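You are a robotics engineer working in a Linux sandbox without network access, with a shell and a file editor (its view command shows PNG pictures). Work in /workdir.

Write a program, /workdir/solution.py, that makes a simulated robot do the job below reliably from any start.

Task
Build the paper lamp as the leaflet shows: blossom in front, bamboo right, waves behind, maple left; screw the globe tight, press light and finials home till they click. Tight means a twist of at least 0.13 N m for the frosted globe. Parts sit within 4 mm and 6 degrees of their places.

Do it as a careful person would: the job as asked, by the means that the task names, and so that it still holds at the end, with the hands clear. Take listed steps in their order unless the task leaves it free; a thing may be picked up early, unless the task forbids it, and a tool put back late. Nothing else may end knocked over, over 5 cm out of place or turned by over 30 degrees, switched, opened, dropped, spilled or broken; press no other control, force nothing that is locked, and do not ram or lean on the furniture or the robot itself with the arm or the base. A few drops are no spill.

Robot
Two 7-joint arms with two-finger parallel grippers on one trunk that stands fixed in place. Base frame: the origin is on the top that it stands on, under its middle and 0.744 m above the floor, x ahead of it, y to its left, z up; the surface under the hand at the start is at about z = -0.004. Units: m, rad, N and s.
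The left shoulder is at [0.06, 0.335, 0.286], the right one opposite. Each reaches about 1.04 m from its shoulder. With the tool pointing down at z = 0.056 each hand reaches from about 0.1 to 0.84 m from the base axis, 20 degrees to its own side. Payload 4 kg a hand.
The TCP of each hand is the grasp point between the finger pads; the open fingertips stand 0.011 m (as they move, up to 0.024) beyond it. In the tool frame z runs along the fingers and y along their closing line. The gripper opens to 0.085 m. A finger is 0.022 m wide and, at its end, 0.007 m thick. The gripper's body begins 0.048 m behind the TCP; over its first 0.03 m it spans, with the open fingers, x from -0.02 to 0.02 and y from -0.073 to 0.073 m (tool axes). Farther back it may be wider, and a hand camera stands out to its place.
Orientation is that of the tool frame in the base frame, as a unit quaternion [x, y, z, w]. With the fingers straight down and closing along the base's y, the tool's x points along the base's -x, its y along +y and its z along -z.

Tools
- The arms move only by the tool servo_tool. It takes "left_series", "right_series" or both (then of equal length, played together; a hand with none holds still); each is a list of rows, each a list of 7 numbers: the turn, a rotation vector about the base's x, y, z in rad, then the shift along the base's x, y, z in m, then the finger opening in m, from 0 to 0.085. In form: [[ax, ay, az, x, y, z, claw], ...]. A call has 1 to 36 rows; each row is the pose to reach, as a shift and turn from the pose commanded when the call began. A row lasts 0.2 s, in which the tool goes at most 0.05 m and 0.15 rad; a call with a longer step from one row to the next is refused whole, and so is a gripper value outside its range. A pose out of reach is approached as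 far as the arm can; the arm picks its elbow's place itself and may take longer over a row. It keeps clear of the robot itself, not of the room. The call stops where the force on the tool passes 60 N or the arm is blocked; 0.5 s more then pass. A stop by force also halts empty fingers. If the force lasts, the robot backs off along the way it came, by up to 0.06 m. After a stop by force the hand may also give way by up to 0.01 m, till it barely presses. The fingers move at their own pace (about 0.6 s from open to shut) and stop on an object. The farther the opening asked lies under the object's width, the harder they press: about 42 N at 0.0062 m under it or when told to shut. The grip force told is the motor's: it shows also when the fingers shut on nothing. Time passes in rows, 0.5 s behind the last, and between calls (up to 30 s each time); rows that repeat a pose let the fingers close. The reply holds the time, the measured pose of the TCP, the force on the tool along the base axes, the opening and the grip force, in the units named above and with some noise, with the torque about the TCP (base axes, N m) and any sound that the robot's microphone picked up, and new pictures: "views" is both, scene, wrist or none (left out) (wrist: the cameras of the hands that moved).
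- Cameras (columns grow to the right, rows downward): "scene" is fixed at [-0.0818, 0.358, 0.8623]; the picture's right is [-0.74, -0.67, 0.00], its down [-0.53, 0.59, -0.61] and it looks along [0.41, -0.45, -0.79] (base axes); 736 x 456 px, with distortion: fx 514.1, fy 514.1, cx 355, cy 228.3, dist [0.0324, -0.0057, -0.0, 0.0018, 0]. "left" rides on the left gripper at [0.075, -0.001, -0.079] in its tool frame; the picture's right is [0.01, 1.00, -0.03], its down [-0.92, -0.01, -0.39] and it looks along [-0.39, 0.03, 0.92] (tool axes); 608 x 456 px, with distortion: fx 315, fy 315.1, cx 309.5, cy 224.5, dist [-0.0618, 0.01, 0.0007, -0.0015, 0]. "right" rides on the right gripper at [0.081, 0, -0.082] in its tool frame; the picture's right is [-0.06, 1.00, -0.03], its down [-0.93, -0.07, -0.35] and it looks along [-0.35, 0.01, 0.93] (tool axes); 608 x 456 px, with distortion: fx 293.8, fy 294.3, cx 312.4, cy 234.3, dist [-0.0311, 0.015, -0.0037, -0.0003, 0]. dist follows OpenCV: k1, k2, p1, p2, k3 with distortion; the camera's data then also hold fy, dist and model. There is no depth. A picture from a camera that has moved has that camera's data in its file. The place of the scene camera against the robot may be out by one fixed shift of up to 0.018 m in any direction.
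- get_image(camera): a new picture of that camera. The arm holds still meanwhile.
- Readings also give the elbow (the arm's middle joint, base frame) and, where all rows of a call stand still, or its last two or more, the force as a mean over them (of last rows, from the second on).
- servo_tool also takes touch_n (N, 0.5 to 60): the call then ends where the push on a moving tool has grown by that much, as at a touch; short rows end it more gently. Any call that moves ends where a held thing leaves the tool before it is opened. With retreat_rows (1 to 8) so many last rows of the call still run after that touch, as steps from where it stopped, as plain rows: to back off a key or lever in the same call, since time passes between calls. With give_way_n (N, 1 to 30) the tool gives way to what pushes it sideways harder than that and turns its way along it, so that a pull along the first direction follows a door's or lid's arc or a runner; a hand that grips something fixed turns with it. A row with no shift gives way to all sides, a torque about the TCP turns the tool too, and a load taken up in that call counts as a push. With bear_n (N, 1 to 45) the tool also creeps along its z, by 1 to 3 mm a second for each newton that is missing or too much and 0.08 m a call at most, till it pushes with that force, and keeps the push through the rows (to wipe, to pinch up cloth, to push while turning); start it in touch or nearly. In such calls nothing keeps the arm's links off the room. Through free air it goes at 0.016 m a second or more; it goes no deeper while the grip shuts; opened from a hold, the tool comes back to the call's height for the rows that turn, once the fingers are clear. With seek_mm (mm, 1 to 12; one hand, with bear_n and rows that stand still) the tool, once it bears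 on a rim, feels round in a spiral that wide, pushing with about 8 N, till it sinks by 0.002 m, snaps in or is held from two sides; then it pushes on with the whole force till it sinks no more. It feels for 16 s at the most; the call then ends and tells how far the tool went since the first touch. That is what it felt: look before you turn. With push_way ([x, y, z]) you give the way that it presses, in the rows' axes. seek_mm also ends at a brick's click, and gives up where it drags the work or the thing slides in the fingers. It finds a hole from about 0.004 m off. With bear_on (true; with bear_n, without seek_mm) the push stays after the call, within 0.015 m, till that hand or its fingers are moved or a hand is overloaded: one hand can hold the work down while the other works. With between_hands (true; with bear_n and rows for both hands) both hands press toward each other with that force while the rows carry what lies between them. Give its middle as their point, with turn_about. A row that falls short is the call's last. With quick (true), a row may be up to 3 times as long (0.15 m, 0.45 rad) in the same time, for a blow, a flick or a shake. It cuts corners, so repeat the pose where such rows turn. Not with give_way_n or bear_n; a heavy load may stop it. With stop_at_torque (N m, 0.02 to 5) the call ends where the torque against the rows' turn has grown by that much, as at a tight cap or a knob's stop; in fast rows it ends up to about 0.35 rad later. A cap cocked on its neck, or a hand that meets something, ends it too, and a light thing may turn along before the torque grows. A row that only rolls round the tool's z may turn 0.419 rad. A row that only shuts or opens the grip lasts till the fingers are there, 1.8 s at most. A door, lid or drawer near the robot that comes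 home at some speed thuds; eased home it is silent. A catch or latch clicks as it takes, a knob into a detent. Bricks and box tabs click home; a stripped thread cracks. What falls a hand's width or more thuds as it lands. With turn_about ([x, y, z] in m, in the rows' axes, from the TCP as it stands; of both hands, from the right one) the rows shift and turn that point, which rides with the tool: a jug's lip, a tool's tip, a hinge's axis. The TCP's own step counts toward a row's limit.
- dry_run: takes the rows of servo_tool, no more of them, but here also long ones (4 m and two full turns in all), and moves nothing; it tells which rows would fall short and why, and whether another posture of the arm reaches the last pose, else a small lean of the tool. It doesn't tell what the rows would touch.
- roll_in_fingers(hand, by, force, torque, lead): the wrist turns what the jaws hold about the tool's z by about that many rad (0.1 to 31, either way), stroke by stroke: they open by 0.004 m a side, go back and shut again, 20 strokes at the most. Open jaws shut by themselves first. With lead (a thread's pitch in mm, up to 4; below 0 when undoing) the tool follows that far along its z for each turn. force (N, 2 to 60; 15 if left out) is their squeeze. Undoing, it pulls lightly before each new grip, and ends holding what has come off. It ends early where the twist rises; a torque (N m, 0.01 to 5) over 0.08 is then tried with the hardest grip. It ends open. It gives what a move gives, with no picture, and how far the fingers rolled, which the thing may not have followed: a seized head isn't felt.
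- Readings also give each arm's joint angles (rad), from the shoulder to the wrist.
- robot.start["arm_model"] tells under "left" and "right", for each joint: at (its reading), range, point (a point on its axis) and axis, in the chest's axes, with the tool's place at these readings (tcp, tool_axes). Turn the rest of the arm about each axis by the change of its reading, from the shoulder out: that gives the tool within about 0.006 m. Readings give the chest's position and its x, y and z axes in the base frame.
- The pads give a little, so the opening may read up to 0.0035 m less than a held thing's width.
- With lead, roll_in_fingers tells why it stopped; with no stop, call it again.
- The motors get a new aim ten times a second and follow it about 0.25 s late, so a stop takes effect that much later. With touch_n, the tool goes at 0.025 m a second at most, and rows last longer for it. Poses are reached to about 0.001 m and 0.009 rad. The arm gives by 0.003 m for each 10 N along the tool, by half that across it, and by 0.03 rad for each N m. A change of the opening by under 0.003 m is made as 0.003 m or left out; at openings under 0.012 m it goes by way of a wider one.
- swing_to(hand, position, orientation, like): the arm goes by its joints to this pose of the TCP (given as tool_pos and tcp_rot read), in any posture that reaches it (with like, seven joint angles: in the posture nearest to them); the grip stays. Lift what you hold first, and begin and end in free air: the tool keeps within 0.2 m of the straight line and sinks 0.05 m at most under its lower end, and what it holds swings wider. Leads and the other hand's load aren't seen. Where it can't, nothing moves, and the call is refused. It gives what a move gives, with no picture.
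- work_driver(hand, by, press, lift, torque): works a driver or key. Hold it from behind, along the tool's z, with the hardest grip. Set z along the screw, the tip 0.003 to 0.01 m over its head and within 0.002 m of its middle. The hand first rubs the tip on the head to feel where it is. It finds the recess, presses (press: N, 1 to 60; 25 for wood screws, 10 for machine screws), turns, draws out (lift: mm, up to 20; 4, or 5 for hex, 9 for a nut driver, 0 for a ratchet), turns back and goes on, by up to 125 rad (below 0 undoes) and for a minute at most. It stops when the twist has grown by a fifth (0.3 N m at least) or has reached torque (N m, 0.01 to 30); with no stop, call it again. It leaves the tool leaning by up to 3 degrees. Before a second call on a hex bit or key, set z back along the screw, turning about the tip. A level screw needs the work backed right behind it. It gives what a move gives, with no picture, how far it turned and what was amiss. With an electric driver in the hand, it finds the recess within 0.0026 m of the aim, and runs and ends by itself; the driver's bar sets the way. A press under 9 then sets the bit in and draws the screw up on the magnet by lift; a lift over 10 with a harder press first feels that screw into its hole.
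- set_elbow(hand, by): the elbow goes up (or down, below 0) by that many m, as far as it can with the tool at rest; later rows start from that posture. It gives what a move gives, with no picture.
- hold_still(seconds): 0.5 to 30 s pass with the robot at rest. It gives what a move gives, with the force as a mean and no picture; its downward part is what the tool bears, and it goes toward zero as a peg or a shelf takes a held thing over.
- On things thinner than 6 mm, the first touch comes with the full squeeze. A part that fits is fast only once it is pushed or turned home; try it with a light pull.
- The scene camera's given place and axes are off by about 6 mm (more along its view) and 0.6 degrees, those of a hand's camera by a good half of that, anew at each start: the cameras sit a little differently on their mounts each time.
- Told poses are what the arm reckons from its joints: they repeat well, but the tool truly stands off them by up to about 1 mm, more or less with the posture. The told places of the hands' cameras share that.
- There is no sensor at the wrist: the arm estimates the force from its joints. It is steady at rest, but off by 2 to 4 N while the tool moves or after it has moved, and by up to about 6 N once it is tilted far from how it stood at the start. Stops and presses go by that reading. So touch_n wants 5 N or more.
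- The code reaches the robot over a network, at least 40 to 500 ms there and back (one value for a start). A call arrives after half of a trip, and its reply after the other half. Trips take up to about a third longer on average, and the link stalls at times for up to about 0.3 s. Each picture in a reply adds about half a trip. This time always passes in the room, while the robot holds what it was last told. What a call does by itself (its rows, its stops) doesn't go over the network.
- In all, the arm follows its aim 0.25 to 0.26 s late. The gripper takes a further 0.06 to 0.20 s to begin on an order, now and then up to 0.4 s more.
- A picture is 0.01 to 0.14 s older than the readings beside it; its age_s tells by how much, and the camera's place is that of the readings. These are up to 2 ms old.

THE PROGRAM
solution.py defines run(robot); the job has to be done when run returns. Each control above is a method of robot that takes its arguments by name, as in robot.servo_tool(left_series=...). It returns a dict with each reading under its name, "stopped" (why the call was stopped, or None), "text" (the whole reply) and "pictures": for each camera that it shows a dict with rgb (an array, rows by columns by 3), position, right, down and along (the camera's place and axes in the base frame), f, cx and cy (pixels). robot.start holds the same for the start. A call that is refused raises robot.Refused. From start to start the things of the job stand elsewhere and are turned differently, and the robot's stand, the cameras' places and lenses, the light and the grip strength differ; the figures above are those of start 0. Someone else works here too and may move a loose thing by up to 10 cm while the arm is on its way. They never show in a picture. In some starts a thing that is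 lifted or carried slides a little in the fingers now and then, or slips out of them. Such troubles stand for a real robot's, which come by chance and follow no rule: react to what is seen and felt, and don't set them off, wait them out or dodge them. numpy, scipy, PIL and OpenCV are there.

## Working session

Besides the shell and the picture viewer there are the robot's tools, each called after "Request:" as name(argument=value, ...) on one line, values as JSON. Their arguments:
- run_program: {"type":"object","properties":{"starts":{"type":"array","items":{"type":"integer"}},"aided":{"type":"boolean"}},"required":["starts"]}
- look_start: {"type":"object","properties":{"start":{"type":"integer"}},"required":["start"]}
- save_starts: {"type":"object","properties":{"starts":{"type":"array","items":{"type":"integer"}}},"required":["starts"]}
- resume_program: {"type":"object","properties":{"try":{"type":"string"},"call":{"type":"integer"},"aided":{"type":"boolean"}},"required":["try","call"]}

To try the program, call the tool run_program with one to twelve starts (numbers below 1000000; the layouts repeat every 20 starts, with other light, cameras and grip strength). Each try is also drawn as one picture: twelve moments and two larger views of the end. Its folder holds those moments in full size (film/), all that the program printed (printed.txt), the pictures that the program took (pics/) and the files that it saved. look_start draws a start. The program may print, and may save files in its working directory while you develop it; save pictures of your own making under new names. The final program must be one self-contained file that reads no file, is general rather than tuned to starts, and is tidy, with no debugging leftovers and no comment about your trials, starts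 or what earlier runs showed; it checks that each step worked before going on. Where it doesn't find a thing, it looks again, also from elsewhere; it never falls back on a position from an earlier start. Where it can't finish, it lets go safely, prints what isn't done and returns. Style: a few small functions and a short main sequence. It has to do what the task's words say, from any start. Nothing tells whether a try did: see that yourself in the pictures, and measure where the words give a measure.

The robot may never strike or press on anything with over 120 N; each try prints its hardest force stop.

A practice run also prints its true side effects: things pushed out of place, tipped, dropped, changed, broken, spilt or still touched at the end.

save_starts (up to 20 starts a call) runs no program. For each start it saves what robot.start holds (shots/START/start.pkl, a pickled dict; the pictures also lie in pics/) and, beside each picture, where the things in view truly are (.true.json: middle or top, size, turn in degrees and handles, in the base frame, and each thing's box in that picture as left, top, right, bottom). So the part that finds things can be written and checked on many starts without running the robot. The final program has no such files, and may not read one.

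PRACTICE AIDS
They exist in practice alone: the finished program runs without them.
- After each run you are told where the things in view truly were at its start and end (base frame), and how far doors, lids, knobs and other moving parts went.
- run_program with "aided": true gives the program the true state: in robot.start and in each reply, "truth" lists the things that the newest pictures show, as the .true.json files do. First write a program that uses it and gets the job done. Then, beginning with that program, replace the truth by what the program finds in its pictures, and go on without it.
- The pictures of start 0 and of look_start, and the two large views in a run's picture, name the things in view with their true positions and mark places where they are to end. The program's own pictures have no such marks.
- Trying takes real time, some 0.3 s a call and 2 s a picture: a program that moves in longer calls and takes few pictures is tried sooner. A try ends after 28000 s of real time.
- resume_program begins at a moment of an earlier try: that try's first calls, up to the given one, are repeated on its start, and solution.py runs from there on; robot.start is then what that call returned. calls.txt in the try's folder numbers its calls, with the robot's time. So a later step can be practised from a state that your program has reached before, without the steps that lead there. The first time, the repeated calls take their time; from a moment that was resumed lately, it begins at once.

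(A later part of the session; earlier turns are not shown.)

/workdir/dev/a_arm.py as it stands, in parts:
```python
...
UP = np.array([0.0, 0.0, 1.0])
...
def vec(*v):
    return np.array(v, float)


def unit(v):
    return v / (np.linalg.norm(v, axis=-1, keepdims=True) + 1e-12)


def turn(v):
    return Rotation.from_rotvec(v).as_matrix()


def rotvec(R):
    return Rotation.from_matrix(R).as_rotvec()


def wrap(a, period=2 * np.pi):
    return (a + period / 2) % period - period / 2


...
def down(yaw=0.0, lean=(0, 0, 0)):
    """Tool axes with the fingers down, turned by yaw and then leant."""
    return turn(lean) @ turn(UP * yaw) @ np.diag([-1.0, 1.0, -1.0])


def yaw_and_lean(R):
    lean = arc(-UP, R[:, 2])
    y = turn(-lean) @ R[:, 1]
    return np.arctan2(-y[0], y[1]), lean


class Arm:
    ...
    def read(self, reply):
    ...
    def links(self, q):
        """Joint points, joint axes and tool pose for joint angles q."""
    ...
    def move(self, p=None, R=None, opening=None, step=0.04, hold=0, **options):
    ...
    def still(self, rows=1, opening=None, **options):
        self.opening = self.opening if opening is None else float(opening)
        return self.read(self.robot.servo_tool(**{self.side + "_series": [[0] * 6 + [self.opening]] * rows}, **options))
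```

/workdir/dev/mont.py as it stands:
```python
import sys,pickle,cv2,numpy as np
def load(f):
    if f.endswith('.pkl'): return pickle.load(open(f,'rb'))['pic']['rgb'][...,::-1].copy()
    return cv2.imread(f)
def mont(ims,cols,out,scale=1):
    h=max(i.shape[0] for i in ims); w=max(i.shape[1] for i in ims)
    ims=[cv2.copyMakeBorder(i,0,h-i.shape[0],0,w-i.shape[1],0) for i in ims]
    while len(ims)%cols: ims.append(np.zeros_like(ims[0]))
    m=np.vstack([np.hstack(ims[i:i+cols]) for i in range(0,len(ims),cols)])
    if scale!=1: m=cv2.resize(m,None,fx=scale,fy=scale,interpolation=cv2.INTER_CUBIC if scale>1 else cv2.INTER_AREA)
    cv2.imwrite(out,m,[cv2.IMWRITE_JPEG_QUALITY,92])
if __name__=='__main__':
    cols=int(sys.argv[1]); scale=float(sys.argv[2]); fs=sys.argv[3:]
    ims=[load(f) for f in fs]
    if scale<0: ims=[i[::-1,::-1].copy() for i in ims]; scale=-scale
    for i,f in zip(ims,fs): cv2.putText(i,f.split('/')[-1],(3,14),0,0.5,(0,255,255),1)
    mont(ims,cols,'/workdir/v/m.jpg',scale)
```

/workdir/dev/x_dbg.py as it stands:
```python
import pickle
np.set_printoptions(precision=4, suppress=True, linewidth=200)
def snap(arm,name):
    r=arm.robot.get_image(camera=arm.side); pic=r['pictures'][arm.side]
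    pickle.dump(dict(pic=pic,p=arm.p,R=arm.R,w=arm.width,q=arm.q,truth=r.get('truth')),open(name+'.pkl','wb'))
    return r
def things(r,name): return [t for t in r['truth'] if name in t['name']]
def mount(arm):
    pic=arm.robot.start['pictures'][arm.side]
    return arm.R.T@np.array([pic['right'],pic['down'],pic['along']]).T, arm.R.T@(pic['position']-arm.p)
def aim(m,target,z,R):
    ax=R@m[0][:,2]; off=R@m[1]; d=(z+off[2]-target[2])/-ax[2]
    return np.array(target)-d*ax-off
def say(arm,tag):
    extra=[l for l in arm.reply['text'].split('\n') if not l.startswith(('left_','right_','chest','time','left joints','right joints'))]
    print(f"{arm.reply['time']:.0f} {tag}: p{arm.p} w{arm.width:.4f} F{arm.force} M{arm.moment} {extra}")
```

```bash
cd /workdir
cat >> dev/a_arm.py <<'E'

    def posture(self, p, R, swivel=0.0):
        """Joint angles for a pose with the elbow up, or None where the arm can't take it."""
        m = self.model
        shoulder, elbow, wrist = m["point"][[1, 3, 5]]
        upper, fore = np.linalg.norm(elbow - shoulder), np.linalg.norm(wrist - elbow)
        to = p - R[:, 2] * np.linalg.norm(m["tcp"] - wrist) - shoulder - self.chest
        far = np.linalg.norm(to)
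        bend = np.arccos(np.clip((far**2 - upper**2 - fore**2) / (2 * upper * fore), -1, 1))
        if not 0.3 < bend < m["range"][3, 1] - 0.03:
            return None
        lift = np.arccos(to[2] / far) - np.arcsin(fore * np.sin(bend) / far)
        q = vec(np.arctan2(to[1], to[0]) * m["axis"][0, 2], lift, swivel, bend, 0, np.pi - lift - bend, 0)
        _, _, p0, R0 = self.links(q)
        q[6] += wrap(yaw_and_lean(R)[0] - yaw_and_lean(R0)[0]) * m["axis"][6, 2]
        for _ in range(12):
            points, axes, tcp, tool = self.links(q)
            miss = np.r_[p - tcp, rotvec(R @ tool.T)]
            if np.abs(miss).max() < 1e-4:
                return wrap(q)
            J = np.hstack([np.cross(axes, tcp - points), axes]).T * [1, 1, 0, 1, 1, 1, 1]
            step = J.T @ np.linalg.solve(J @ J.T + 1e-6 * np.eye(6), miss)
            q = q + step * min(1, 0.4 / np.abs(step).max())
        return None

    def swing(self, p, R):
        for sw in (0, 0.4, -0.4):
            q = self.posture(p, R, sw)
            if q is not None and (np.abs(q) < self.model["range"][:, 1] - 0.03).all():
                break
        self.pred = q
        return self.read(self.robot.swing_to(hand=self.side, position=list(map(float, p)), orientation=Rotation.from_matrix(R).as_quat().tolist(), like=q.tolist()))
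E
cat >> dev/x_dbg.py <<'E'
import builtins
def print(*a,**k):
    with open('log.txt','a') as f: builtins.print(*a,file=f)
def lookat(arm,cam,target):
    m=mount(arm); ax=unit(np.array(target)-cam); rt=unit(np.cross(UP,ax)); dn=np.cross(ax,rt)
    R=np.array([rt,dn,ax]).T@m[0].T
    return cam-R@m[1],R
E
python3 - <<'E'
import re
s=open('/workdir/dev/x_dbg.py').read()
s=s.replace("""    pic=arm.robot.start['pictures'][arm.side]
    return arm.R.T@np.array([pic['right'],pic['down'],pic['along']]).T, arm.R.T@(pic['position']-arm.p)""","""    if not hasattr(arm,'mnt'):
        pic=arm.robot.get_image(camera=arm.side)['pictures'][arm.side]
        arm.mnt=arm.R.T@np.array([pic['right'],pic['down'],pic['along']]).T, arm.R.T@(pic['position']-arm.p)
    return arm.mnt""")
open('/workdir/dev/x_dbg.py','w').write(s)
E
cat > dev/e3.py <<'E'
def run(robot):
    L,R=Arm(robot,'left'),Arm(robot,'right'); T=robot.start
    c=lambda n,i=0: np.array(things(T,n)[i]['centre'])
    for a in(L,R): a.move([a.p[0],a.p[1],0.38])
    b=c('lamp base'); b[2]=0.026
    L.swing(vec(0.3,0.55,0.4),down(1.5)); say(L,'swing'); print(L.q,L.pred)
    def up(a,z): a.move([a.p[0],a.p[1],z])
    def pick(a,p,Rt,w):
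        a.swing(vec(p[0],p[1],0.25),Rt); say(a,'swing'); print(a.q,a.pred)
        a.move(p+[0,0,0.06],Rt,w,hold=1); r=snap(a,f'pre{a.reply["time"]:.0f}'); 
        a.move(p,Rt,step=0.02); a.move(p,Rt); say(a,'at'); a.still(2,0.0); say(a,'shut'); up(a,0.25); say(a,'lifted'); snap(a,f'held{a.reply["time"]:.0f}')
    p=c('light'); p[2]=0.042
    pick(R,p,down(-1.57+0.22),0.06)
    R.move(b+[0,0,0.22],down(-1.57)); R.move(b+[0,0,0.046],down(-1.57)); R.move(b+[0,0,0.046],down(-1.57),hold=2); say(R,'over')
    L.swing(*lookat(L,b+[-0.09,0.25,0.33],b+[0,0,0.1])); say(L,'obs'); snap(L,'obs0')
    R.move(b+[0,0,0.01],down(-1.57),touch_n=6,step=0.003); say(R,'touch'); snap(L,'obs1')
    for f in (10,20,30,42):
        R.still(5,bear_n=f); say(R,f'bear{f}')
    print(things(snap(L,'obs2'),'light'))
    R.still(2,0.06); say(R,'open'); up(R,0.25)
    L.swing(vec(0.3,0.55,0.4),down(1.5))
    p=c('globe'); p[2]=0.032
    pick(R,p,down(-1.57+0.22),0.06)
    R.move(b+[0,0,0.22],down(-1.57)); R.move(b+[0,0,0.08],down(-1.57)); R.move(b+[0,0,0.08],down(-1.57),hold=2); say(R,'over')
    L.swing(*lookat(L,b+[-0.09,0.25,0.33],b+[0,0,0.1])); snap(L,'obs3')
    R.move(b+[0,0,0.03],down(-1.57),touch_n=5,step=0.003); say(R,'touch'); print(things(snap(L,'obs4'),'globe'))
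    for i in range(3):
        R.read(robot.roll_in_fingers(hand='right',by=6.0,lead=2.0)); say(R,'roll'); r=snap(L,f'obs5{i}'); print(things(r,'globe'),things(r,'base'),things(r,'light'))
E
cat dev/a_arm.py dev/x_dbg.py dev/e3.py > solution.py
```

```text
(no output)
```

Request:
run_program(starts=[0], aided=true)

```text
start 0: the program ran to its end; ended at 195 s after 48 calls; force stops 0; side effects: the hand isn't clear of andon globe; picture: runs/005_start0/film.png
truly, at the start (base frame, m): lamp base middle [0.282, -0.053, 0.011], turned -92.0 degrees; grooved post middle [0.405, 0.183, 0.087], turned 103.0 degrees; grooved post middle [0.417, 0.131, 0.087], turned 103.0 degrees; grooved post middle [0.333, 0.167, 0.087], turned 103.0 degrees; grooved post middle [0.321, 0.102, 0.087], turned 121.0 degrees; lacquered slat middle [0.317, -0.378, 0.018], turned 101.0 degrees; blossom panel middle [0.438, -0.355, 0.052], turned -79.0 degrees; lacquered slat middle [0.294, -0.257, 0.018], turned 101.0 degrees; bamboo panel middle [0.414, -0.234, 0.052], turned 101.0 degrees; lacquered slat middle [0.358, -0.386, 0.018], turned 97.0 degrees; wave panel middle [0.521, -0.339, 0.052], turned -79.0 degrees; lacquered slat middle [0.347, -0.247, 0.018], turned -79.0 degrees; maple panel middle [0.497, -0.218, 0.052], turned 101.0 degrees; top frame middle [0.346, 0.271, 0.025], turned 103.0 degrees; battery light middle [0.264, 0.221, 0.03], turned 90.0 degrees; frosted globe middle [0.253, 0.272, 0.028], turned 166.0 degrees
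truly, at the end (base frame, m): lamp base middle [0.282, -0.054, 0.011], turned -92.0 degrees; grooved post middle [0.406, 0.183, 0.087], turned 103.0 degrees; grooved post middle [0.418, 0.131, 0.087], turned 103.0 degrees; grooved post middle [0.334, 0.167, 0.087], turned 103.0 degrees; grooved post middle [0.322, 0.102, 0.087], turned 121.0 degrees; lacquered slat middle [0.317, -0.378, 0.018], turned 101.0 degrees; blossom panel middle [0.438, -0.355, 0.052], turned -79.0 degrees; lacquered slat middle [0.294, -0.257, 0.018], turned 101.0 degrees; bamboo panel middle [0.414, -0.234, 0.052], turned 101.0 degrees; lacquered slat middle [0.358, -0.386, 0.018], turned 97.0 degrees; wave panel middle [0.521, -0.339, 0.052], turned -79.0 degrees; lacquered slat middle [0.347, -0.247, 0.018], turned -79.0 degrees; maple panel middle [0.497, -0.218, 0.052], turned 101.0 degrees; battery light middle [0.282, -0.054, 0.037], turned -36.0 degrees; frosted globe middle [0.282, -0.054, 0.08], turned -158.0 degrees; brass finial middle [0.178, 0.212, 0.013], turned -17.0 degrees
```

```bash
cd /workdir; d=$(ls -d runs/* | tail -1); ls $d; cat $d/log.txt
```

```text
calls.txt
film
film.png
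held19.pkl
held76.pkl
log.txt
obs0.pkl
obs1.pkl
obs2.pkl
obs3.pkl
obs4.pkl
obs50.pkl
obs51.pkl
obs52.pkl
pics
pre13.pkl
pre71.pkl
printed.txt
solution.py
5 swing: p[0.2994 0.5501 0.4003] w0.0852 F[ 0.  -1.  -0.2] M[ 0.06 -0.02 -0.11] []
[-0.749  0.03   0.     1.531  0.     1.587  2.395] [-0.746   0.0267  0.      1.5346 -0.      1.5804  2.3875]
12 swing: p[0.2642 0.2209 0.2499] w0.0852 F[ 1.9  0.  -1. ] M[0.08 0.12 0.02] []
[ 1.189  0.719 -0.051  0.991  0.03   1.433  0.56 ] [ 1.214   0.7158  0.      0.9949 -0.0001  1.4309  0.5777]
15 at: p[0.2645 0.2212 0.0431] w0.0600 F[ 1.4  0.5 -0.5] M[ 0.14  0.16 -0.06] []
17 shut: p[0.2642 0.2216 0.0421] w0.0348 F[ 0.6  1.2 -0.1] M[-0.08  0.17 -0.01] []
19 lifted: p[0.2644 0.2206 0.25  ] w0.0348 F[ 1.7  0.1 -1.2] M[ 0.03  0.22 -0.17] []
24 over: p[ 0.2821 -0.0529  0.0724] w0.0348 F[-0.4  0.  -0.7] M[ 0.04 -0.13 -0.14] []
38 obs: p[0.2256 0.1002 0.3177] w0.0852 F[0.6 0.4 1.5] M[-0.05  0.14 -0.12] []
40 touch: p[ 0.2822 -0.0527  0.0568] w0.0348 F[ 1.   1.  -3.6] M[ 0.04  0.04 -0.03] ["stopped in row 7 (right hand): the force on the tool changed by as much as was asked; the commanded pose now lies on the row's line, as far along as the tool got"]
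42 bear10: p[ 0.2822 -0.0527  0.0517] w0.0348 F[-1.1 -1.2  8.9] M[-0.02  0.01  0.03] []
44 bear20: p[ 0.2823 -0.0528  0.049 ] w0.0348 F[-6.  -4.2 23.5] M[-0.06 -0.55  0.27] []
46 bear30: p[ 0.2823 -0.0527  0.049 ] w0.0348 F[-2.5 -6.4 28.8] M[ 0.18  0.4  -0.01] []
47 bear42: p[ 0.2823 -0.0527  0.049 ] w0.0348 F[-4.2 -5.5 41.4] M[-0.77  1.02 -0.13] []
[{'name': 'battery light', 'centre': [0.282, -0.053, 0.037], 'size': [0.036, 0.036, 0.056], 'yaw': 78.0, 'tilt': 0, 'foot_top_z': [0.009, 0.066]}]
49 open: p[ 0.2827 -0.0526  0.0491] w0.0609 F[1.1 0.2 0.2] M[ 0.08  0.24 -0.04] []
69 swing: p[0.2532 0.2722 0.2497] w0.0609 F[-0.2  0.4 -1.5] M[ 0.06 -0.04  0.09] []
[ 1.251  0.862 -0.024  0.71   0.019  1.573  0.522] [ 1.2585  0.8558  0.      0.7217 -0.0001  1.564   0.5332]
73 at: p[0.2531 0.2721 0.0313] w0.0609 F[ 0.5 -1.1 -0.6] M[ 0.24  0.11 -0.09] []
75 shut: p[0.2533 0.2723 0.0319] w0.0332 F[ 0.  -0.1 -0.8] M[ 0.02 -0.02 -0.19] []
76 lifted: p[0.2533 0.2715 0.2502] w0.0332 F[ 1.7  1.1 -1.8] M[ 0.02  0.18 -0.1 ] []
82 over: p[ 0.2826 -0.0535  0.1071] w0.0332 F[ 0.7  0.3 -1.6] M[ 0.1   0.   -0.23] []
99 touch: p[ 0.2819 -0.0539  0.0892] w0.0328 F[0.4 1.6 1.3] M[-0.22  0.02  0.01] ["stopped in row 8 (right hand): the force on the tool changed by as much as was asked; the commanded pose now lies on the row's line, as far along as the tool got"]
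[{'name': 'frosted globe', 'centre': [0.282, -0.054, 0.085], 'size': [0.034, 0.034, 0.052], 'yaw': 154.0, 'tilt': 0, 'foot_top_z': [0.059, 0.111]}]
121 roll: p[ 0.2816 -0.0538  0.0876] w0.0485 F[ 0.7  0.3 -0.5] M[ 0.    0.16 -0.17] ['fingers rolled: 6.004', 'strokes: 3']
[{'name': 'frosted globe', 'centre': [0.282, -0.054, 0.084], 'size': [0.034, 0.034, 0.052], 'yaw': 170.0, 'tilt': 0, 'foot_top_z': [0.058, 0.109]}] [{'name': 'lamp base', 'centre': [0.282, -0.054, 0.011], 'size': [0.137, 0.137, 0.03], 'yaw': -92.0, 'tilt': 0, 'foot_top_z': [-0.004, 0.026]}] [{'name': 'battery light', 'centre': [0.282, -0.054, 0.038], 'size': [0.036, 0.036, 0.056], 'yaw': 78.0, 'tilt': 0, 'foot_top_z': [0.009, 0.066]}]
154 roll: p[ 0.2817 -0.0539  0.0863] w0.0485 F[-0.1  0.1 -1.3] M[ 0.12 -0.07 -0.11] ['fingers rolled: 6.004', 'strokes: 4']
[{'name': 'frosted globe', 'centre': [0.282, -0.054, 0.082], 'size': [0.034, 0.034, 0.052], 'yaw': -174.0, 'tilt': 0, 'foot_top_z': [0.056, 0.108]}] [{'name': 'lamp base', 'centre': [0.282, -0.054, 0.011], 'size': [0.137, 0.137, 0.03], 'yaw': -92.0, 'tilt': 0, 'foot_top_z': [-0.004, 0.026]}] [{'name': 'battery light', 'centre': [0.282, -0.054, 0.037], 'size': [0.036, 0.036, 0.056], 'yaw': 78.0, 'tilt': 0, 'foot_top_z': [0.009, 0.066]}]
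195 roll: p[ 0.2816 -0.0545  0.0857] w0.0479 F[-1.   0.7 -0.3] M[ 0.21 -0.2  -0.17] ['fingers rolled: 6.004', 'strokes: 6']
[{'name': 'frosted globe', 'centre': [0.282, -0.054, 0.08], 'size': [0.034, 0.034, 0.052], 'yaw': -158.0, 'tilt': 0, 'foot_top_z': [0.055, 0.106]}] [{'name': 'lamp base', 'centre': [0.282, -0.054, 0.011], 'size': [0.137, 0.137, 0.03], 'yaw': -92.0, 'tilt': 0, 'foot_top_z': [-0.004, 0.026]}] [{'name': 'battery light', 'centre': [0.282, -0.054, 0.037], 'size': [0.036, 0.036, 0.056], 'yaw': -36.0, 'tilt': 0, 'foot_top_z': [0.009, 0.065]}]
```

```bash
cd /workdir/runs/005_start0 && python3 ../../dev/mont.py 3 1 held19.pkl held76.pkl pre13.pkl obs0.pkl obs2.pkl obs52.pkl
```

```text
(no output)
```

View /workdir/v/m.jpg

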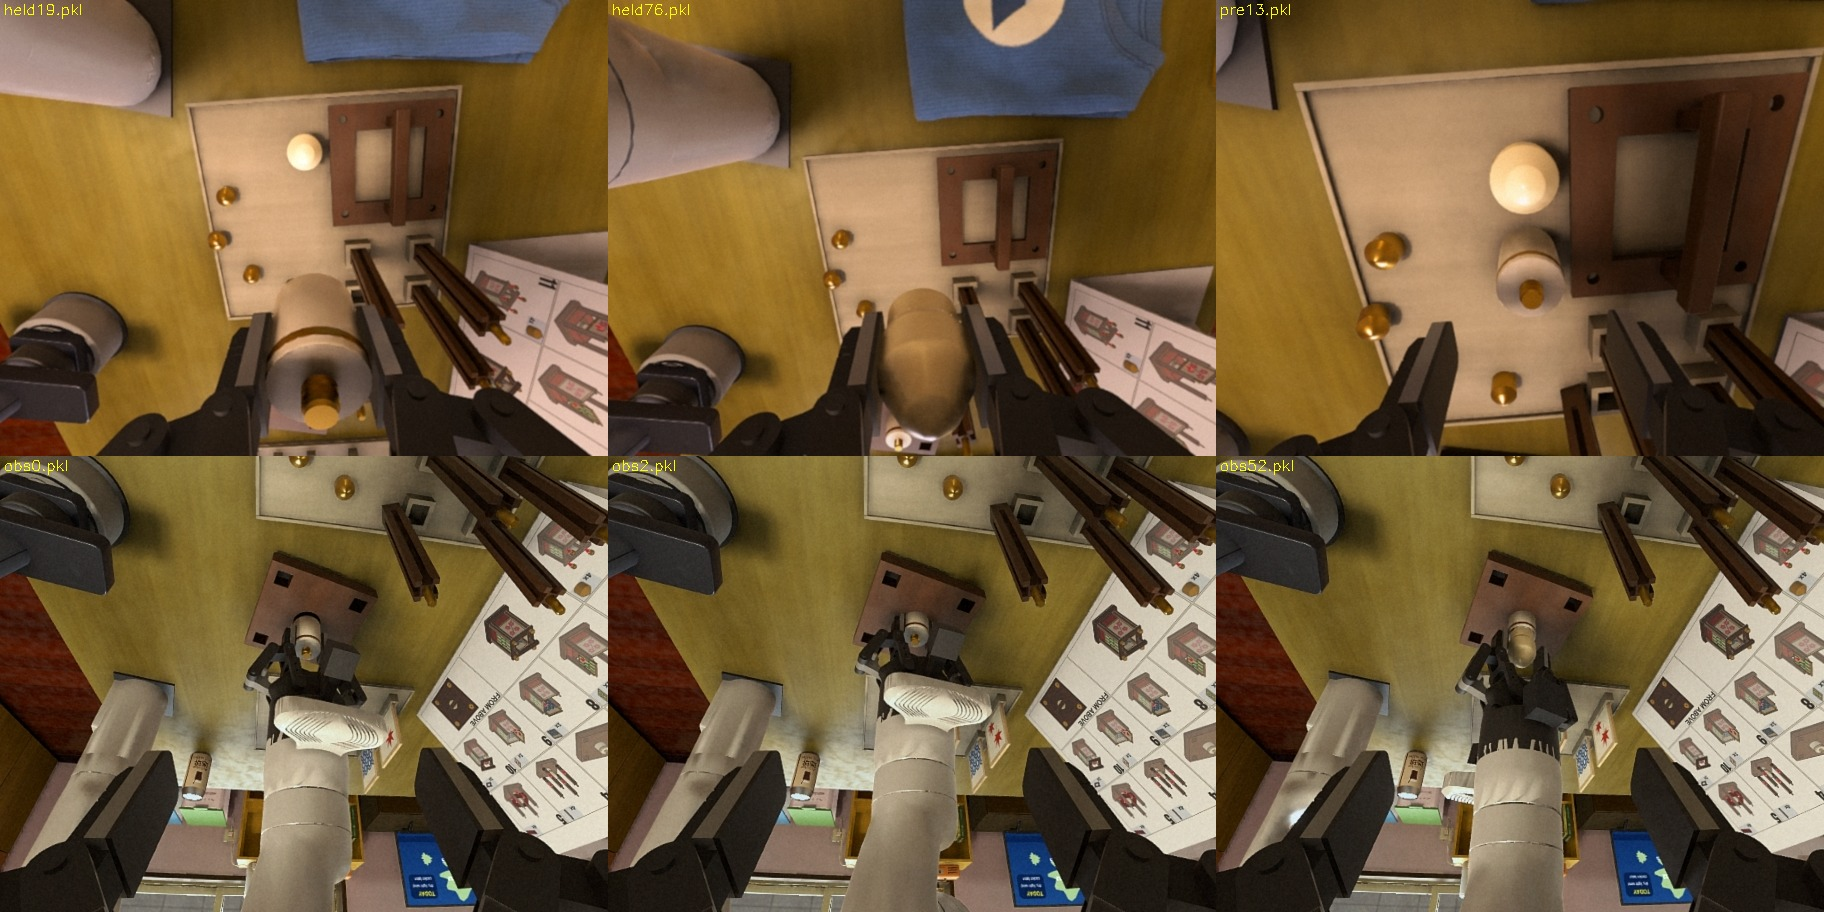

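```bash
cd /workdir
cat > dev/e4.py <<'E'
def run(robot):
    L,R=Arm(robot,'left'),Arm(robot,'right'); T=robot.start
    c=lambda n,i=0: np.array(things(T,n)[i]['centre'])
    for a in(L,R): a.move([a.p[0],a.p[1],0.38])
    tb=things(T,'lamp base')[0]; b=c('lamp base'); b[2]=tb['foot_top_z'][1]; dz=b[2]-0.026; by=wrap(np.radians(tb['yaw']),np.pi/2)
    def up(a,z): a.move([a.p[0],a.p[1],z])
    def park(a): 
        g=1 if a is L else -1
        up(a,0.35); a.swing(vec(0.3,0.55*g,0.4),down(1.5*g))
    def st(a,tag,n):
        r=snap(a,f'{a.reply["time"]:04.0f}{tag}'); print('   ',[(t['centre'],t['yaw'],t['tilt']) for t in things(r,n)+things(r,'base')])
    def pick(a,p,Rt,w,z,n):
        a.move(vec(p[0],p[1],0.27),Rt); 
        a.move(p+[0,0,0.06],Rt,w,hold=1); st(a,'pre',n)
        a.move(p,Rt,step=0.02); a.move(p,Rt); a.still(2,0.0); say(a,'shut '+n); a.move(p+[0,0,0.03],Rt,step=0.01); up(a,z); say(a,'lifted'); st(a,'held',n)
    def place(a,p,Rt,depth,n):
        a.move([p[0],p[1],a.p[2]],Rt); a.move(p,Rt); a.move(p,Rt,hold=2); say(a,'over'); st(a,'over',n)
        a.move(p-[0,0,depth],Rt,touch_n=7,step=0.004); say(a,'touch'); st(a,'touch',n)
    park(L)
    if T['pictures']['left']['f']==315.0:
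        p=c('light'); p[2]=0.046
        pick(R,p,down(-1.57+0.22),0.06,0.25,'light')
        place(R,b+[0,0,0.05],down(-1.57),0.024,'light')
        R.still(2,0.06); up(R,0.11); st(R,'rel','light'); R.still(2,0.0); R.move(b+[0,0,0.04],down(-1.57),touch_n=7,step=0.004); say(R,'touch')
        for f in (10,20,30,42):
            R.still(5,bear_n=f); say(R,f'bear{f}')
        up(R,0.27); st(R,'pressed','light')
        p=c('globe'); p[2]=0.032
        pick(R,p,down(-1.57+0.22),0.06,0.25,'globe')
        place(R,b+[0,0,0.075],down(-1.57),0.03,'globe')
        for i in range(2):
            R.read(robot.roll_in_fingers(hand='right',by=20,lead=1.5,torque=0.2)); say(R,'roll'); st(R,'roll','globe');st(R,'roll','light'); print(R.reply['text'])
            if R.reply['stopped']: break
        return
    park(R); Rb=turn(UP*by)
    L.swing(vec(0.33,0.12,0.3),down(0.3))
    for i,(sx,sy) in zip((3,2,1,0),((1,-1),(1,1),(-1,-1),(-1,1))):
        t=things(T,'post')[i]; p=np.array(t['centre']); p[2]=t['foot_top_z'][0]+0.135; y=wrap(np.radians(t['yaw']),np.pi/2)
        pick(L,p,down(y),0.035,0.34,'post')
        place(L,b+Rb@vec(sx,sy,0)*0.0496+[0,0,0.14],down(by),0.035,'post')
        L.still(2,0.035); up(L,0.27); st(L,'rel','post')
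    park(L); R.swing(vec(0.33,-0.3,0.3),down(-1.4))
    for n,idx,zg in(('slat',(0,1,2,3),0.036),('panel',(0,1,2,3),0.104)):
      for i,k in zip(idx,(2,3,0,1)):
        t=things(T,n)[i]; p=np.array(t['centre']); p[2]=t['foot_top_z'][0]+zg; y=wrap(np.radians(t['yaw'])+1.57,np.pi)-1.57
        pick(R,p,down(y),0.02,0.2+zg,n)
        d=turn(UP*(by+k*np.pi/2))[:,0]
        place(R,b+d*0.0496+[0,0,0.135+zg],down(by+(-1.57 if k%2==0 else -3.14)),0.06 if n=='slat' else 0.12,n)
        R.still(2,0.02); say(R,'open'); up(R,0.27); say(R,'up'); st(R,'rel',n)
    park(R); L.swing(vec(0.33,0.25,0.3),down(1.8))
    t=things(T,'frame')[0]; p=np.array(t['centre']); p[2]=t['foot_top_z'][0]+0.045; y=np.radians(t['yaw'])
    pick(L,p,down(y),0.04,0.26,'frame')
    place(L,b+[0,0,0.2],down(by+1.57),0.04,'frame')
    L.still(2,0.04); up(L,0.3); st(L,'rel','frame')
E
cat dev/a_arm.py dev/x_dbg.py dev/e4.py > solution.py
```

```text
(no output)
```

Request:
run_program(starts=[0,20], aided=true)

```text
start 0: the program ran to its end; ended at 131 s after 48 calls; force stops 0; side effects: the hand isn't clear of andon light; picture: runs/006_start0/film.png
truly, at the start (base frame, m): lamp base middle [0.282, -0.053, 0.011], turned -92.0 degrees; grooved post middle [0.405, 0.183, 0.087], turned 103.0 degrees; grooved post middle [0.417, 0.131, 0.087], turned 103.0 degrees; grooved post middle [0.333, 0.167, 0.087], turned 103.0 degrees; grooved post middle [0.321, 0.102, 0.087], turned 121.0 degrees; lacquered slat middle [0.317, -0.378, 0.018], turned 101.0 degrees; blossom panel middle [0.438, -0.355, 0.052], turned -79.0 degrees; lacquered slat middle [0.294, -0.257, 0.018], turned 101.0 degrees; bamboo panel middle [0.414, -0.234, 0.052], turned 101.0 degrees; lacquered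 slat middle [0.358, -0.386, 0.018], turned 97.0 degrees; wave panel middle [0.521, -0.339, 0.052], turned -79.0 degrees; lacquered slat middle [0.347, -0.247, 0.018], turned -79.0 degrees; maple panel middle [0.497, -0.218, 0.052], turned 101.0 degrees; top frame middle [0.346, 0.271, 0.025], turned 103.0 degrees; battery light middle [0.264, 0.221, 0.03], turned 90.0 degrees; frosted globe middle [0.253, 0.272, 0.028], turned 166.0 degrees
truly, at the end (base frame, m): lamp base middle [0.282, -0.053, 0.011], turned -92.0 degrees; grooved post middle [0.406, 0.183, 0.087], turned 103.0 degrees; grooved post middle [0.418, 0.131, 0.087], turned 103.0 degrees; grooved post middle [0.334, 0.167, 0.087], turned 103.0 degrees; grooved post middle [0.322, 0.102, 0.087], turned 121.0 degrees; lacquered slat middle [0.317, -0.378, 0.018], turned 101.0 degrees; blossom panel middle [0.438, -0.355, 0.052], turned -79.0 degrees; lacquered slat middle [0.294, -0.257, 0.018], turned 101.0 degrees; bamboo panel middle [0.414, -0.234, 0.052], turned 101.0 degrees; lacquered slat middle [0.358, -0.386, 0.018], turned 97.0 degrees; lacquered slat middle [0.347, -0.247, 0.018], turned -79.0 degrees; maple panel middle [0.497, -0.218, 0.052], turned 101.0 degrees; top frame middle [0.343, 0.27, 0.025], turned 103.0 degrees; battery light middle [0.282, -0.053, 0.034], turned 64.0 degrees; frosted globe middle [0.283, -0.053, 0.078], turned -57.0 degrees; brass finial middle [0.178, 0.212, 0.013], turned -17.0 degrees

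start 20: the program ran to its end; ended at 336 s after 247 calls; force stops 0; side effects: none; picture: runs/006_start20/film.png
truly, at the start (base frame, m): lamp base middle [0.282, -0.053, 0.011], turned -92.0 degrees; grooved post middle [0.402, 0.183, 0.087], turned 103.0 degrees; grooved post middle [0.415, 0.13, 0.087], turned 103.0 degrees; grooved post middle [0.331, 0.166, 0.087], turned 103.0 degrees; grooved post middle [0.319, 0.102, 0.087], turned 118.0 degrees; lacquered slat middle [0.317, -0.378, 0.018], turned 101.0 degrees; blossom panel middle [0.438, -0.355, 0.052], turned -79.0 degrees; lacquered slat middle [0.294, -0.257, 0.018], turned 101.0 degrees; bamboo panel middle [0.414, -0.234, 0.052], turned 101.0 degrees; lacquered slat middle [0.358, -0.386, 0.018], turned 97.0 degrees; wave panel middle [0.521, -0.339, 0.052], turned -79.0 degrees; lacquered slat middle [0.347, -0.247, 0.018], turned -79.0 degrees; maple panel middle [0.497, -0.218, 0.052], turned 101.0 degrees; top frame middle [0.349, 0.271, 0.025], turned 103.0 degrees; battery light middle [0.264, 0.22, 0.03], turned 90.0 degrees; frosted globe middle [0.252, 0.272, 0.028], turned 167.0 degrees
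truly, at the end (base frame, m): lamp base middle [0.282, -0.053, 0.011], turned -92.0 degrees; grooved post middle [0.234, -0.002, 0.091], turned 88.0 degrees; grooved post middle [0.23, -0.102, 0.091], turned 88.0 degrees; grooved post middle [0.334, -0.005, 0.091], turned 88.0 degrees; grooved post middle [0.33, -0.107, 0.091], turned 88.0 degrees; lacquered slat middle [0.233, -0.052, 0.042], turned 88.0 degrees; blossom panel middle [0.232, -0.052, 0.108], turned -92.0 degrees; bamboo panel middle [0.281, -0.104, 0.108], turned -3.0 degrees; wave panel middle [0.296, -0.054, 0.062], turned 78.0 degrees; lacquered slat middle [0.285, -0.004, 0.042], turned 178.0 degrees; maple panel middle [0.285, -0.003, 0.108], turned -1.0 degrees; top frame middle [0.277, -0.053, 0.191], turned 88.0 degrees; battery light middle [0.264, 0.221, 0.03], turned 90.0 degrees; frosted globe middle [0.253, 0.272, 0.028], turned 167.0 degrees; brass finial middle [0.179, 0.212, 0.013], turned -17.0 degrees; brass finial middle [0.273, 0.109, 0.013], turned -71.0 degrees
```

```bash
cd /workdir; for d in $(ls -d runs/* | tail -2); do echo $d; grep -v '^left_\|^right_\|^chest' $d/log.txt | sed "s/the force on the tool changed by as much as was asked; the commanded pose now lies on the row's line, as far along as the tool got/TOUCH/" > /tmp/l_$(basename $d).txt; done; cat /tmp/l_*start0.txt | cut -c1-330; grep -v '^   ' /tmp/l_*start20.txt | grep -v 'over\|lifted' | cut -c1-200
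```

```text
runs/006_start0
runs/006_start20
    [([0.265, 0.221, 0.03], 90.0, 0), ([0.282, -0.053, 0.011], -92.0, 0)]
16 shut light: p[0.2636 0.2209 0.0469] w0.0348 F[ 1.9 -0.5  0.9] M[ 0.14  0.25 -0.05] []
19 lifted: p[0.2643 0.2214 0.2501] w0.0348 F[ 1.4 -1.1 -1.8] M[ 0.26  0.34 -0.12] []
    [([0.264, 0.221, 0.234], 91.0, 0), ([0.282, -0.053, 0.011], -92.0, 0)]
24 over: p[ 0.282  -0.0536  0.0762] w0.0348 F[ 1.4  0.7 -0.9] M[0.08 0.33 0.01] []
    [([0.282, -0.054, 0.06], 78.0, 0), ([0.282, -0.053, 0.011], -92.0, 0)]
26 touch: p[ 0.2824 -0.0532  0.0556] w0.0348 F[ 0.2  1.4 -1.9] M[-0.07 -0.1  -0.04] ["stopped in row 7 (right hand): TOUCH"]
    [([0.282, -0.053, 0.039], 78.0, 0), ([0.282, -0.053, 0.011], -92.0, 0)]
    [([0.282, -0.053, 0.039], 78.0, 0), ([0.282, -0.053, 0.011], -92.0, 0)]
32 touch: p[ 0.282  -0.053   0.0913] w0.0000 F[ 0.5 -0.9  2. ] M[ 0.19  0.09 -0.03] ["stopped in row 6 (right hand): TOUCH"]
34 bear10: p[ 0.2823 -0.0522  0.091 ] w0.0000 F[-0.2 -2.1  9.8] M[ 0.28  0.18 -0.08] []
35 bear20: p[ 0.2823 -0.0518  0.0866] w0.0000 F[-1.9 -1.9 20.1] M[-0.04  0.3  -0.14] ['heard: snap']
37 bear30: p[ 0.2819 -0.0521  0.0864] w0.0000 F[-4.7 -5.  28.9] M[ 0.07  0.27 -0.15] []
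38 bear42: p[ 0.2817 -0.0528  0.0862] w0.0000 F[-6.8 -8.  44. ] M[ 0.03  0.32 -0.14] []
    [([0.282, -0.053, 0.034], 78.0, 0), ([0.282, -0.053, 0.011], -92.0, 0)]
    [([0.254, 0.272, 0.028], 166.0, 0), ([0.282, -0.053, 0.011], -92.0, 0)]
48 shut globe: p[0.2537 0.2721 0.0333] w0.0332 F[-0.6 -0.2  1.4] M[ 0.09 -0.05 -0.19] []
51 lifted: p[0.2527 0.2715 0.251 ] w0.0332 F[ 0.1  0.5 -1.7] M[-0.05  0.06 -0.11] []
    [([0.253, 0.272, 0.245], 166.0, 0), ([0.282, -0.053, 0.011], -92.0, 0)]
56 over: p[ 0.282  -0.0529  0.1016] w0.0332 F[-0.2  0.1 -1.4] M[ 0.   -0.05 -0.18] []
    [([0.282, -0.053, 0.096], 153.0, 0), ([0.282, -0.053, 0.011], -92.0, 0)]
58 touch: p[ 0.2824 -0.0533  0.0876] w0.0332 F[ 1.2 -0.4  1.5] M[0.06 0.13 0.1 ] ["stopped in row 5 (right hand): TOUCH"]
    [([0.282, -0.053, 0.082], 154.0, 0), ([0.282, -0.053, 0.011], -92.0, 0)]
130 roll: p[ 0.2826 -0.0536  0.0843] w0.0479 F[ 0.5  0.8 -0.3] M[0.09 0.04 0.03] ['fingers rolled: 16.005', 'strokes: 7', 'stopped: the twist at the wrist rose to the torque asked for']
    [([0.283, -0.053, 0.078], -57.0, 0), ([0.282, -0.053, 0.011], -92.0, 0)]
    [([0.282, -0.053, 0.034], 64.0, 0), ([0.282, -0.053, 0.011], -92.0, 0)]
time: 130.3
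fingers rolled: 16.005
strokes: 7
stopped: the twist at the wrist rose to the torque asked for
21 shut post: p[0.3187 0.1018 0.137 ] w0.0179 F[0.1 0.1 1.1] M[-0.04 -0.09 -0.06] []
32 touch: p[ 0.3299 -0.105   0.1444] w0.0175 F[-0.4 -0.2  2.6] M[ 0.   -0.05 -0.01] ["stopped in row 8 (left hand): TOUCH"]
42 shut post: p[0.3311 0.1662 0.1376] w0.0175 F[-0.5 -0.2  0.9] M[-0.19 -0.23  0.03] []
52 touch: p[ 0.3335 -0.006   0.1416] w0.0175 F[ 1.3 -2.4  1.1] M[ 0.05  0.01 -0.03] ["stopped in row 8 (left hand): TOUCH"]
63 shut post: p[0.4147 0.1301 0.138 ] w0.0175 F[-0.6  0.7 -0.7] M[-0.29 -0.31 -0.08] []
76 touch: p[ 0.2302 -0.1012  0.1418] w0.0175 F[-0.4  0.8  2.1] M[-0.08 -0.12 -0.14] ["stopped in row 9 (left hand): TOUCH"]
87 shut post: p[0.4018 0.183  0.137 ] w0.0175 F[ 0.  -2.8 -0.2] M[ 0.4  -0.12 -0.1 ] []
98 touch: p[ 0.234  -0.002   0.1424] w0.0175 F[-0.4 -1.6  1.5] M[ 0.18 -0.06  0.03] ["stopped in row 8 (left hand): TOUCH"]
118 shut slat: p[ 0.317  -0.3791  0.0379] w0.0046 F[0.3 0.5 0.5] M[-0.17  0.05  0.08] []
131 touch: p[ 0.2325 -0.051   0.1373] w0.0046 F[0.6 0.2 1.1] M[0.03 0.2  0.15] []
132 open: p[ 0.2325 -0.0509  0.1372] w0.0201 F[0.6 0.2 1.3] M[0.04 0.21 0.16] []
133 up: p[ 0.2324 -0.0513  0.2702] w0.0201 F[-0.4  0.8  0.6] M[-0.16 -0.03  0.  ] []
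141 shut slat: p[ 0.2944 -0.2575  0.0382] w0.0046 F[-0.4  1.   0.3] M[-0.18  0.01  0.08] []
153 touch: p[ 0.2803 -0.1023  0.1376] w0.0046 F[-0.5 -0.6  1.3] M[ 0.11 -0.08  0.11] []
154 open: p[ 0.2803 -0.1023  0.1377] w0.0201 F[-0.8  0.3  1.8] M[-0.04 -0.06  0.08] []
156 up: p[ 0.2797 -0.1026  0.2702] w0.0201 F[0.3 0.1 0.9] M[ 0.07  0.15 -0.09] []
165 shut slat: p[ 0.3579 -0.386   0.0384] w0.0046 F[-0.4  0.1  1. ] M[-0.02 -0.03  0.23] []
176 touch: p[ 0.3322 -0.0541  0.1366] w0.0046 F[0.4 0.1 0.4] M[0.05 0.1  0.19] []
178 open: p[ 0.3323 -0.0542  0.1366] w0.0201 F[0.4 0.2 0.5] M[0.02 0.11 0.2 ] []
179 up: p[ 0.3318 -0.055   0.2703] w0.0201 F[ 1.2 -0.9  0.3] M[ 0.1   0.17 -0.09] []
187 shut slat: p[ 0.3475 -0.2469  0.0384] w0.0046 F[0.4 0.2 1.1] M[-0.13  0.    0.15] []
199 touch: p[ 0.2837 -0.0032  0.1367] w0.0046 F[ 0.5 -0.3  1.1] M[0.02 0.08 0.  ] []
201 open: p[ 0.2837 -0.0033  0.1368] w0.0201 F[ 0.5 -0.4  1.3] M[0.   0.08 0.01] []
202 up: p[ 0.2838 -0.0035  0.2705] w0.0201 F[ 1.1  2.  -0.2] M[-0.32  0.09 -0.05] []
211 shut panel: p[ 0.4385 -0.3555  0.1058] w0.0046 F[0.4 0.3 1.3] M[-0.25  0.05  0.08] []
225 touch: p[ 0.2326 -0.0514  0.1613] w0.0046 F[0.1 0.5 1.7] M[-0.18 -0.01  0.06] ["stopped in row 28 (right hand): TOUCH"]
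226 open: p[ 0.2326 -0.0513  0.1613] w0.0201 F[0.2 0.7 0.9] M[-0.17 -0.02  0.07] []
228 up: p[ 0.2321 -0.0513  0.2694] w0.0201 F[ 1.5 -0.2  1.2] M[ 0.    0.16 -0.04] []
236 shut panel: p[ 0.4139 -0.2343  0.106 ] w0.0046 F[0.3 0.2 0.8] M[ 0.05 -0.04 -0.03] []
251 touch: p[ 0.2806 -0.1022  0.1666] w0.0046 F[ 0.7 -0.6  2. ] M[ 0.06  0.22 -0.03] ["stopped in row 27 (right hand): TOUCH"]
252 open: p[ 0.2806 -0.1023  0.1666] w0.0201 F[ 0.9 -0.5  1. ] M[ 0.08  0.2  -0.03] []
254 up: p[ 0.2801 -0.1027  0.2702] w0.0201 F[0.3 0.4 0.6] M[-0.1   0.   -0.22] []
262 shut panel: p[ 0.5207 -0.3397  0.1063] w0.0046 F[0.3 0.7 1.3] M[-0.06  0.04  0.14] []
272 touch: p[ 0.3316 -0.0547  0.2625] w0.0046 F[0.7 0.5 1.7] M[ 0.04  0.15 -0.04] ["stopped in row 2 (right hand): TOUCH"]
274 open: p[ 0.3316 -0.0547  0.2625] w0.0201 F[0.7 0.5 1.1] M[ 0.    0.13 -0.04] []
275 up: p[ 0.331  -0.0537  0.269 ] w0.0201 F[ 1.2 -0.1  1.2] M[ 0.08  0.32 -0.04] []
282 shut panel: p[ 0.4967 -0.2186  0.1059] w0.0046 F[0.4 0.  0.8] M[ 0.   -0.06  0.07] []
297 touch: p[ 0.2833 -0.003   0.1637] w0.0046 F[ 0.1 -0.3  2.8] M[0.07 0.12 0.12] ["stopped in row 28 (right hand): TOUCH"]
299 open: p[ 0.2834 -0.003   0.1637] w0.0201 F[ 0.3 -0.2  1.9] M[0.07 0.13 0.1 ] []
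300 up: p[ 0.2831 -0.0038  0.2706] w0.0201 F[0.9 0.6 1.2] M[-0.12  0.09 -0.14] []
323 shut frame: p[0.3491 0.2708 0.0472] w0.0137 F[-0.2 -0.9  1.2] M[ 0.12 -0.25  0.  ] []
333 touch: p[ 0.2825 -0.0541  0.2215] w0.0137 F[-1.   0.   0.9] M[-0.16 -0.31 -0.11] ["stopped in row 3 (left hand): TOUCH"]
```

```bash
cd /workdir
cd runs/006_start20; ls *.pkl | tr '\n' ' ' | cut -c500-1400; grep -A2 '^98 touch\|^179 up\|^228 up\|^275 up' log.txt | grep '^   ' | cut -c1-250; python3 - <<'E'
import pickle,glob
for f in sorted(glob.glob('*rel.pkl'))[3:]:
    d=pickle.load(open(f,'rb')); print(f,[(int(t['centre'][0]*1000),int(t['centre'][1]*1000),t['tilt']) for t in d['truth'] if 'post' in t['name']])
E
```

```text
 0202rel.pkl 0207pre.pkl 0214held.pkl 0219over.pkl 0225touch.pkl 0228rel.pkl 0233pre.pkl 0240held.pkl 0245over.pkl 0251touch.pkl 0254rel.pkl 0258pre.pkl 0266held.pkl 0271over.pkl 0272touch.pkl 0275rel.pkl 0279pre.pkl 0286held.pkl 0291over.pkl 0297touch.pkl 0300rel.pkl 0320pre.pkl 0326held.pkl 0331over.pkl 0333touch.pkl 0336rel.pkl 
    [([0.235, -0.002, 0.091], 88.0, 0), ([0.231, -0.101, 0.091], 88.0, 0), ([0.334, -0.006, 0.091], 88.0, 0), ([0.33, -0.105, 0.091], 88.0, 0), ([0.282, -0.053, 0.011], -92.0, 0)]
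    [([0.235, -0.002, 0.091], 88.0, 0), ([0.231, -0.101, 0.091], 88.0, 0), ([0.334, -0.006, 0.091], 88.0, 0), ([0.33, -0.105, 0.091], 88.0, 0), ([0.282, -0.053, 0.011], -92.0, 0)]
    [([0.233, -0.052, 0.042], 88.0, 0), ([0.28, -0.103, 0.042], -2.0, 0), ([0.332, -0.056, 0.042], 88.0, 0), ([0.348, -0.247, 0.018], -79.0, 0), ([0.282, -0.053, 0.011], -92.0, 0)]
    [([0.233, -0.052, 0.042], 88.0, 0), ([0.28, -0.103, 0.042], -2.0, 0), ([0.332, -0.056, 0.042], 88.0, 0), ([0.348, -0.247, 0.018], -79.0, 0), ([0.282, -0.053, 0.011], -92.0, 0)]
    [([0.233, -0.051, 0.108], -92.0, 0), ([0.415, -0.234, 0.052], 101.0, 0), ([0.521, -0.339, 0.052], -79.0, 0), ([0.498, -0.218, 0.052], 101.0, 0), ([0.282, -0.053, 0.011], -92.0, 0)]
    [([0.233, -0.051, 0.108], -92.0, 0), ([0.415, -0.234, 0.052], 101.0, 0), ([0.521, -0.339, 0.052], -79.0, 0), ([0.498, -0.218, 0.052], 101.0, 0), ([0.282, -0.053, 0.011], -92.0, 0)]
    [([0.233, -0.051, 0.108], -92.0, 0), ([0.281, -0.105, 0.108], -3.0, 1), ([0.331, -0.064, 0.189], -92.0, 23), ([0.497, -0.218, 0.052], 101.0, 0), ([0.282, -0.053, 0.011], -92.0, 0)]
    [([0.233, -0.051, 0.108], -92.0, 0), ([0.281, -0.105, 0.108], -3.0, 1), ([0.333, -0.064, 0.189], -95.0, 24), ([0.497, -0.218, 0.052], 101.0, 0), ([0.282, -0.053, 0.011], -92.0, 0)]
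0102rel.pkl [(235, -2, 0), (231, -101, 0), (334, -6, 0), (330, -105, 0)]
0133rel.pkl [(235, -2, 0), (231, -101, 0), (334, -6, 0), (330, -105, 0)]
0156rel.pkl [(235, -2, 0), (231, -101, 0), (334, -6, 0), (330, -105, 0)]
0179rel.pkl [(235, -2, 0), (231, -101, 0), (334, -6, 0), (330, -105, 0)]
0202rel.pkl [(234, -2, 0), (231, -101, 0), (334, -6, 0), (330, -105, 0)]
0228rel.pkl [(235, -2, 0), (231, -101, 0), (334, -6, 0), (330, -105, 0)]
0254rel.pkl [(235, -2, 0), (231, -101, 0), (334, -6, 0), (330, -105, 0)]
0275rel.pkl [(235, -2, 0), (231, -102, 1), (334, -4, 2), (330, -107, 2)]
0300rel.pkl [(235, -2, 0), (231, -102, 1), (334, -5, 0), (330, -107, 2)]
0336rel.pkl [(234, -2, 1), (230, -102, 1), (334, -5, 1), (330, -107, 1)]
```

```bash
cd /workdir; df -h /workdir | tail -1
cat > dev/e5.py <<'E'
def run(robot):
    L,R=Arm(robot,'left'),Arm(robot,'right')
    for a in(L,R): a.move([a.p[0],a.p[1],0.38])
    def park(a): 
        g=1 if a is L else -1
        a.move([a.p[0],a.p[1],0.35]); a.swing(vec(0.3,0.55*g,0.4),down(1.5*g))
    park(R)
    for a,sg in((L,1),(R,-1)):
        def go(c,rel,z,name,off=(0,0),swing=False):
            c=np.array(c[:2]); az=np.arctan2(c[1]-0.335*sg,c[0]-0.06); Rt=down(az+sg*rel); p=vec(*c,z)-Rt@vec(*off,0)
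            if swing: a.swing(p,Rt)
            else: a.move(p,Rt,hold=1)
            print(name,a.p-p,a.q); return snap(a,a.side[0]+name)
        T=go(vec(0.3,0.05*sg),0.7,0.4,'over',swing=True)
        b=np.array(things(T,'lamp base')[0]['centre'])
        cen=lambda n: np.mean([t['centre'] for t in things(T,n) or things(robot.start,n)],0)
        for i,(rel,z,off) in enumerate(((0.8,0.25,(0.04,0.12)),(2.3,0.25,(0.04,-0.12)),(3.9,0.25,(0.04,0.12)),(5.4,0.25,(0.04,-0.12)))):
            go(b,rel,z,f'cal{i}',off)
        for i,rel in enumerate((5.2,3.1,1.0)):
            go(b+[0.03,0.23*sg,0],rel,0.30,f'tray{i}',(-0.02,0),swing=i==0)
        for j,n in enumerate(('light','globe','post') if a is L else ('slat','panel')):
            for i,rel in enumerate((1.5,4.6)[::1-2*(j%2)]): go(cen(n),rel,0.24,f'{n}{i}',(0.01,0))
        if a is L: park(a)
E
cat dev/a_arm.py dev/x_dbg.py dev/e5.py > solution.py
```

```text
/dev/vda        252G  1.7G   80G   3% /
```

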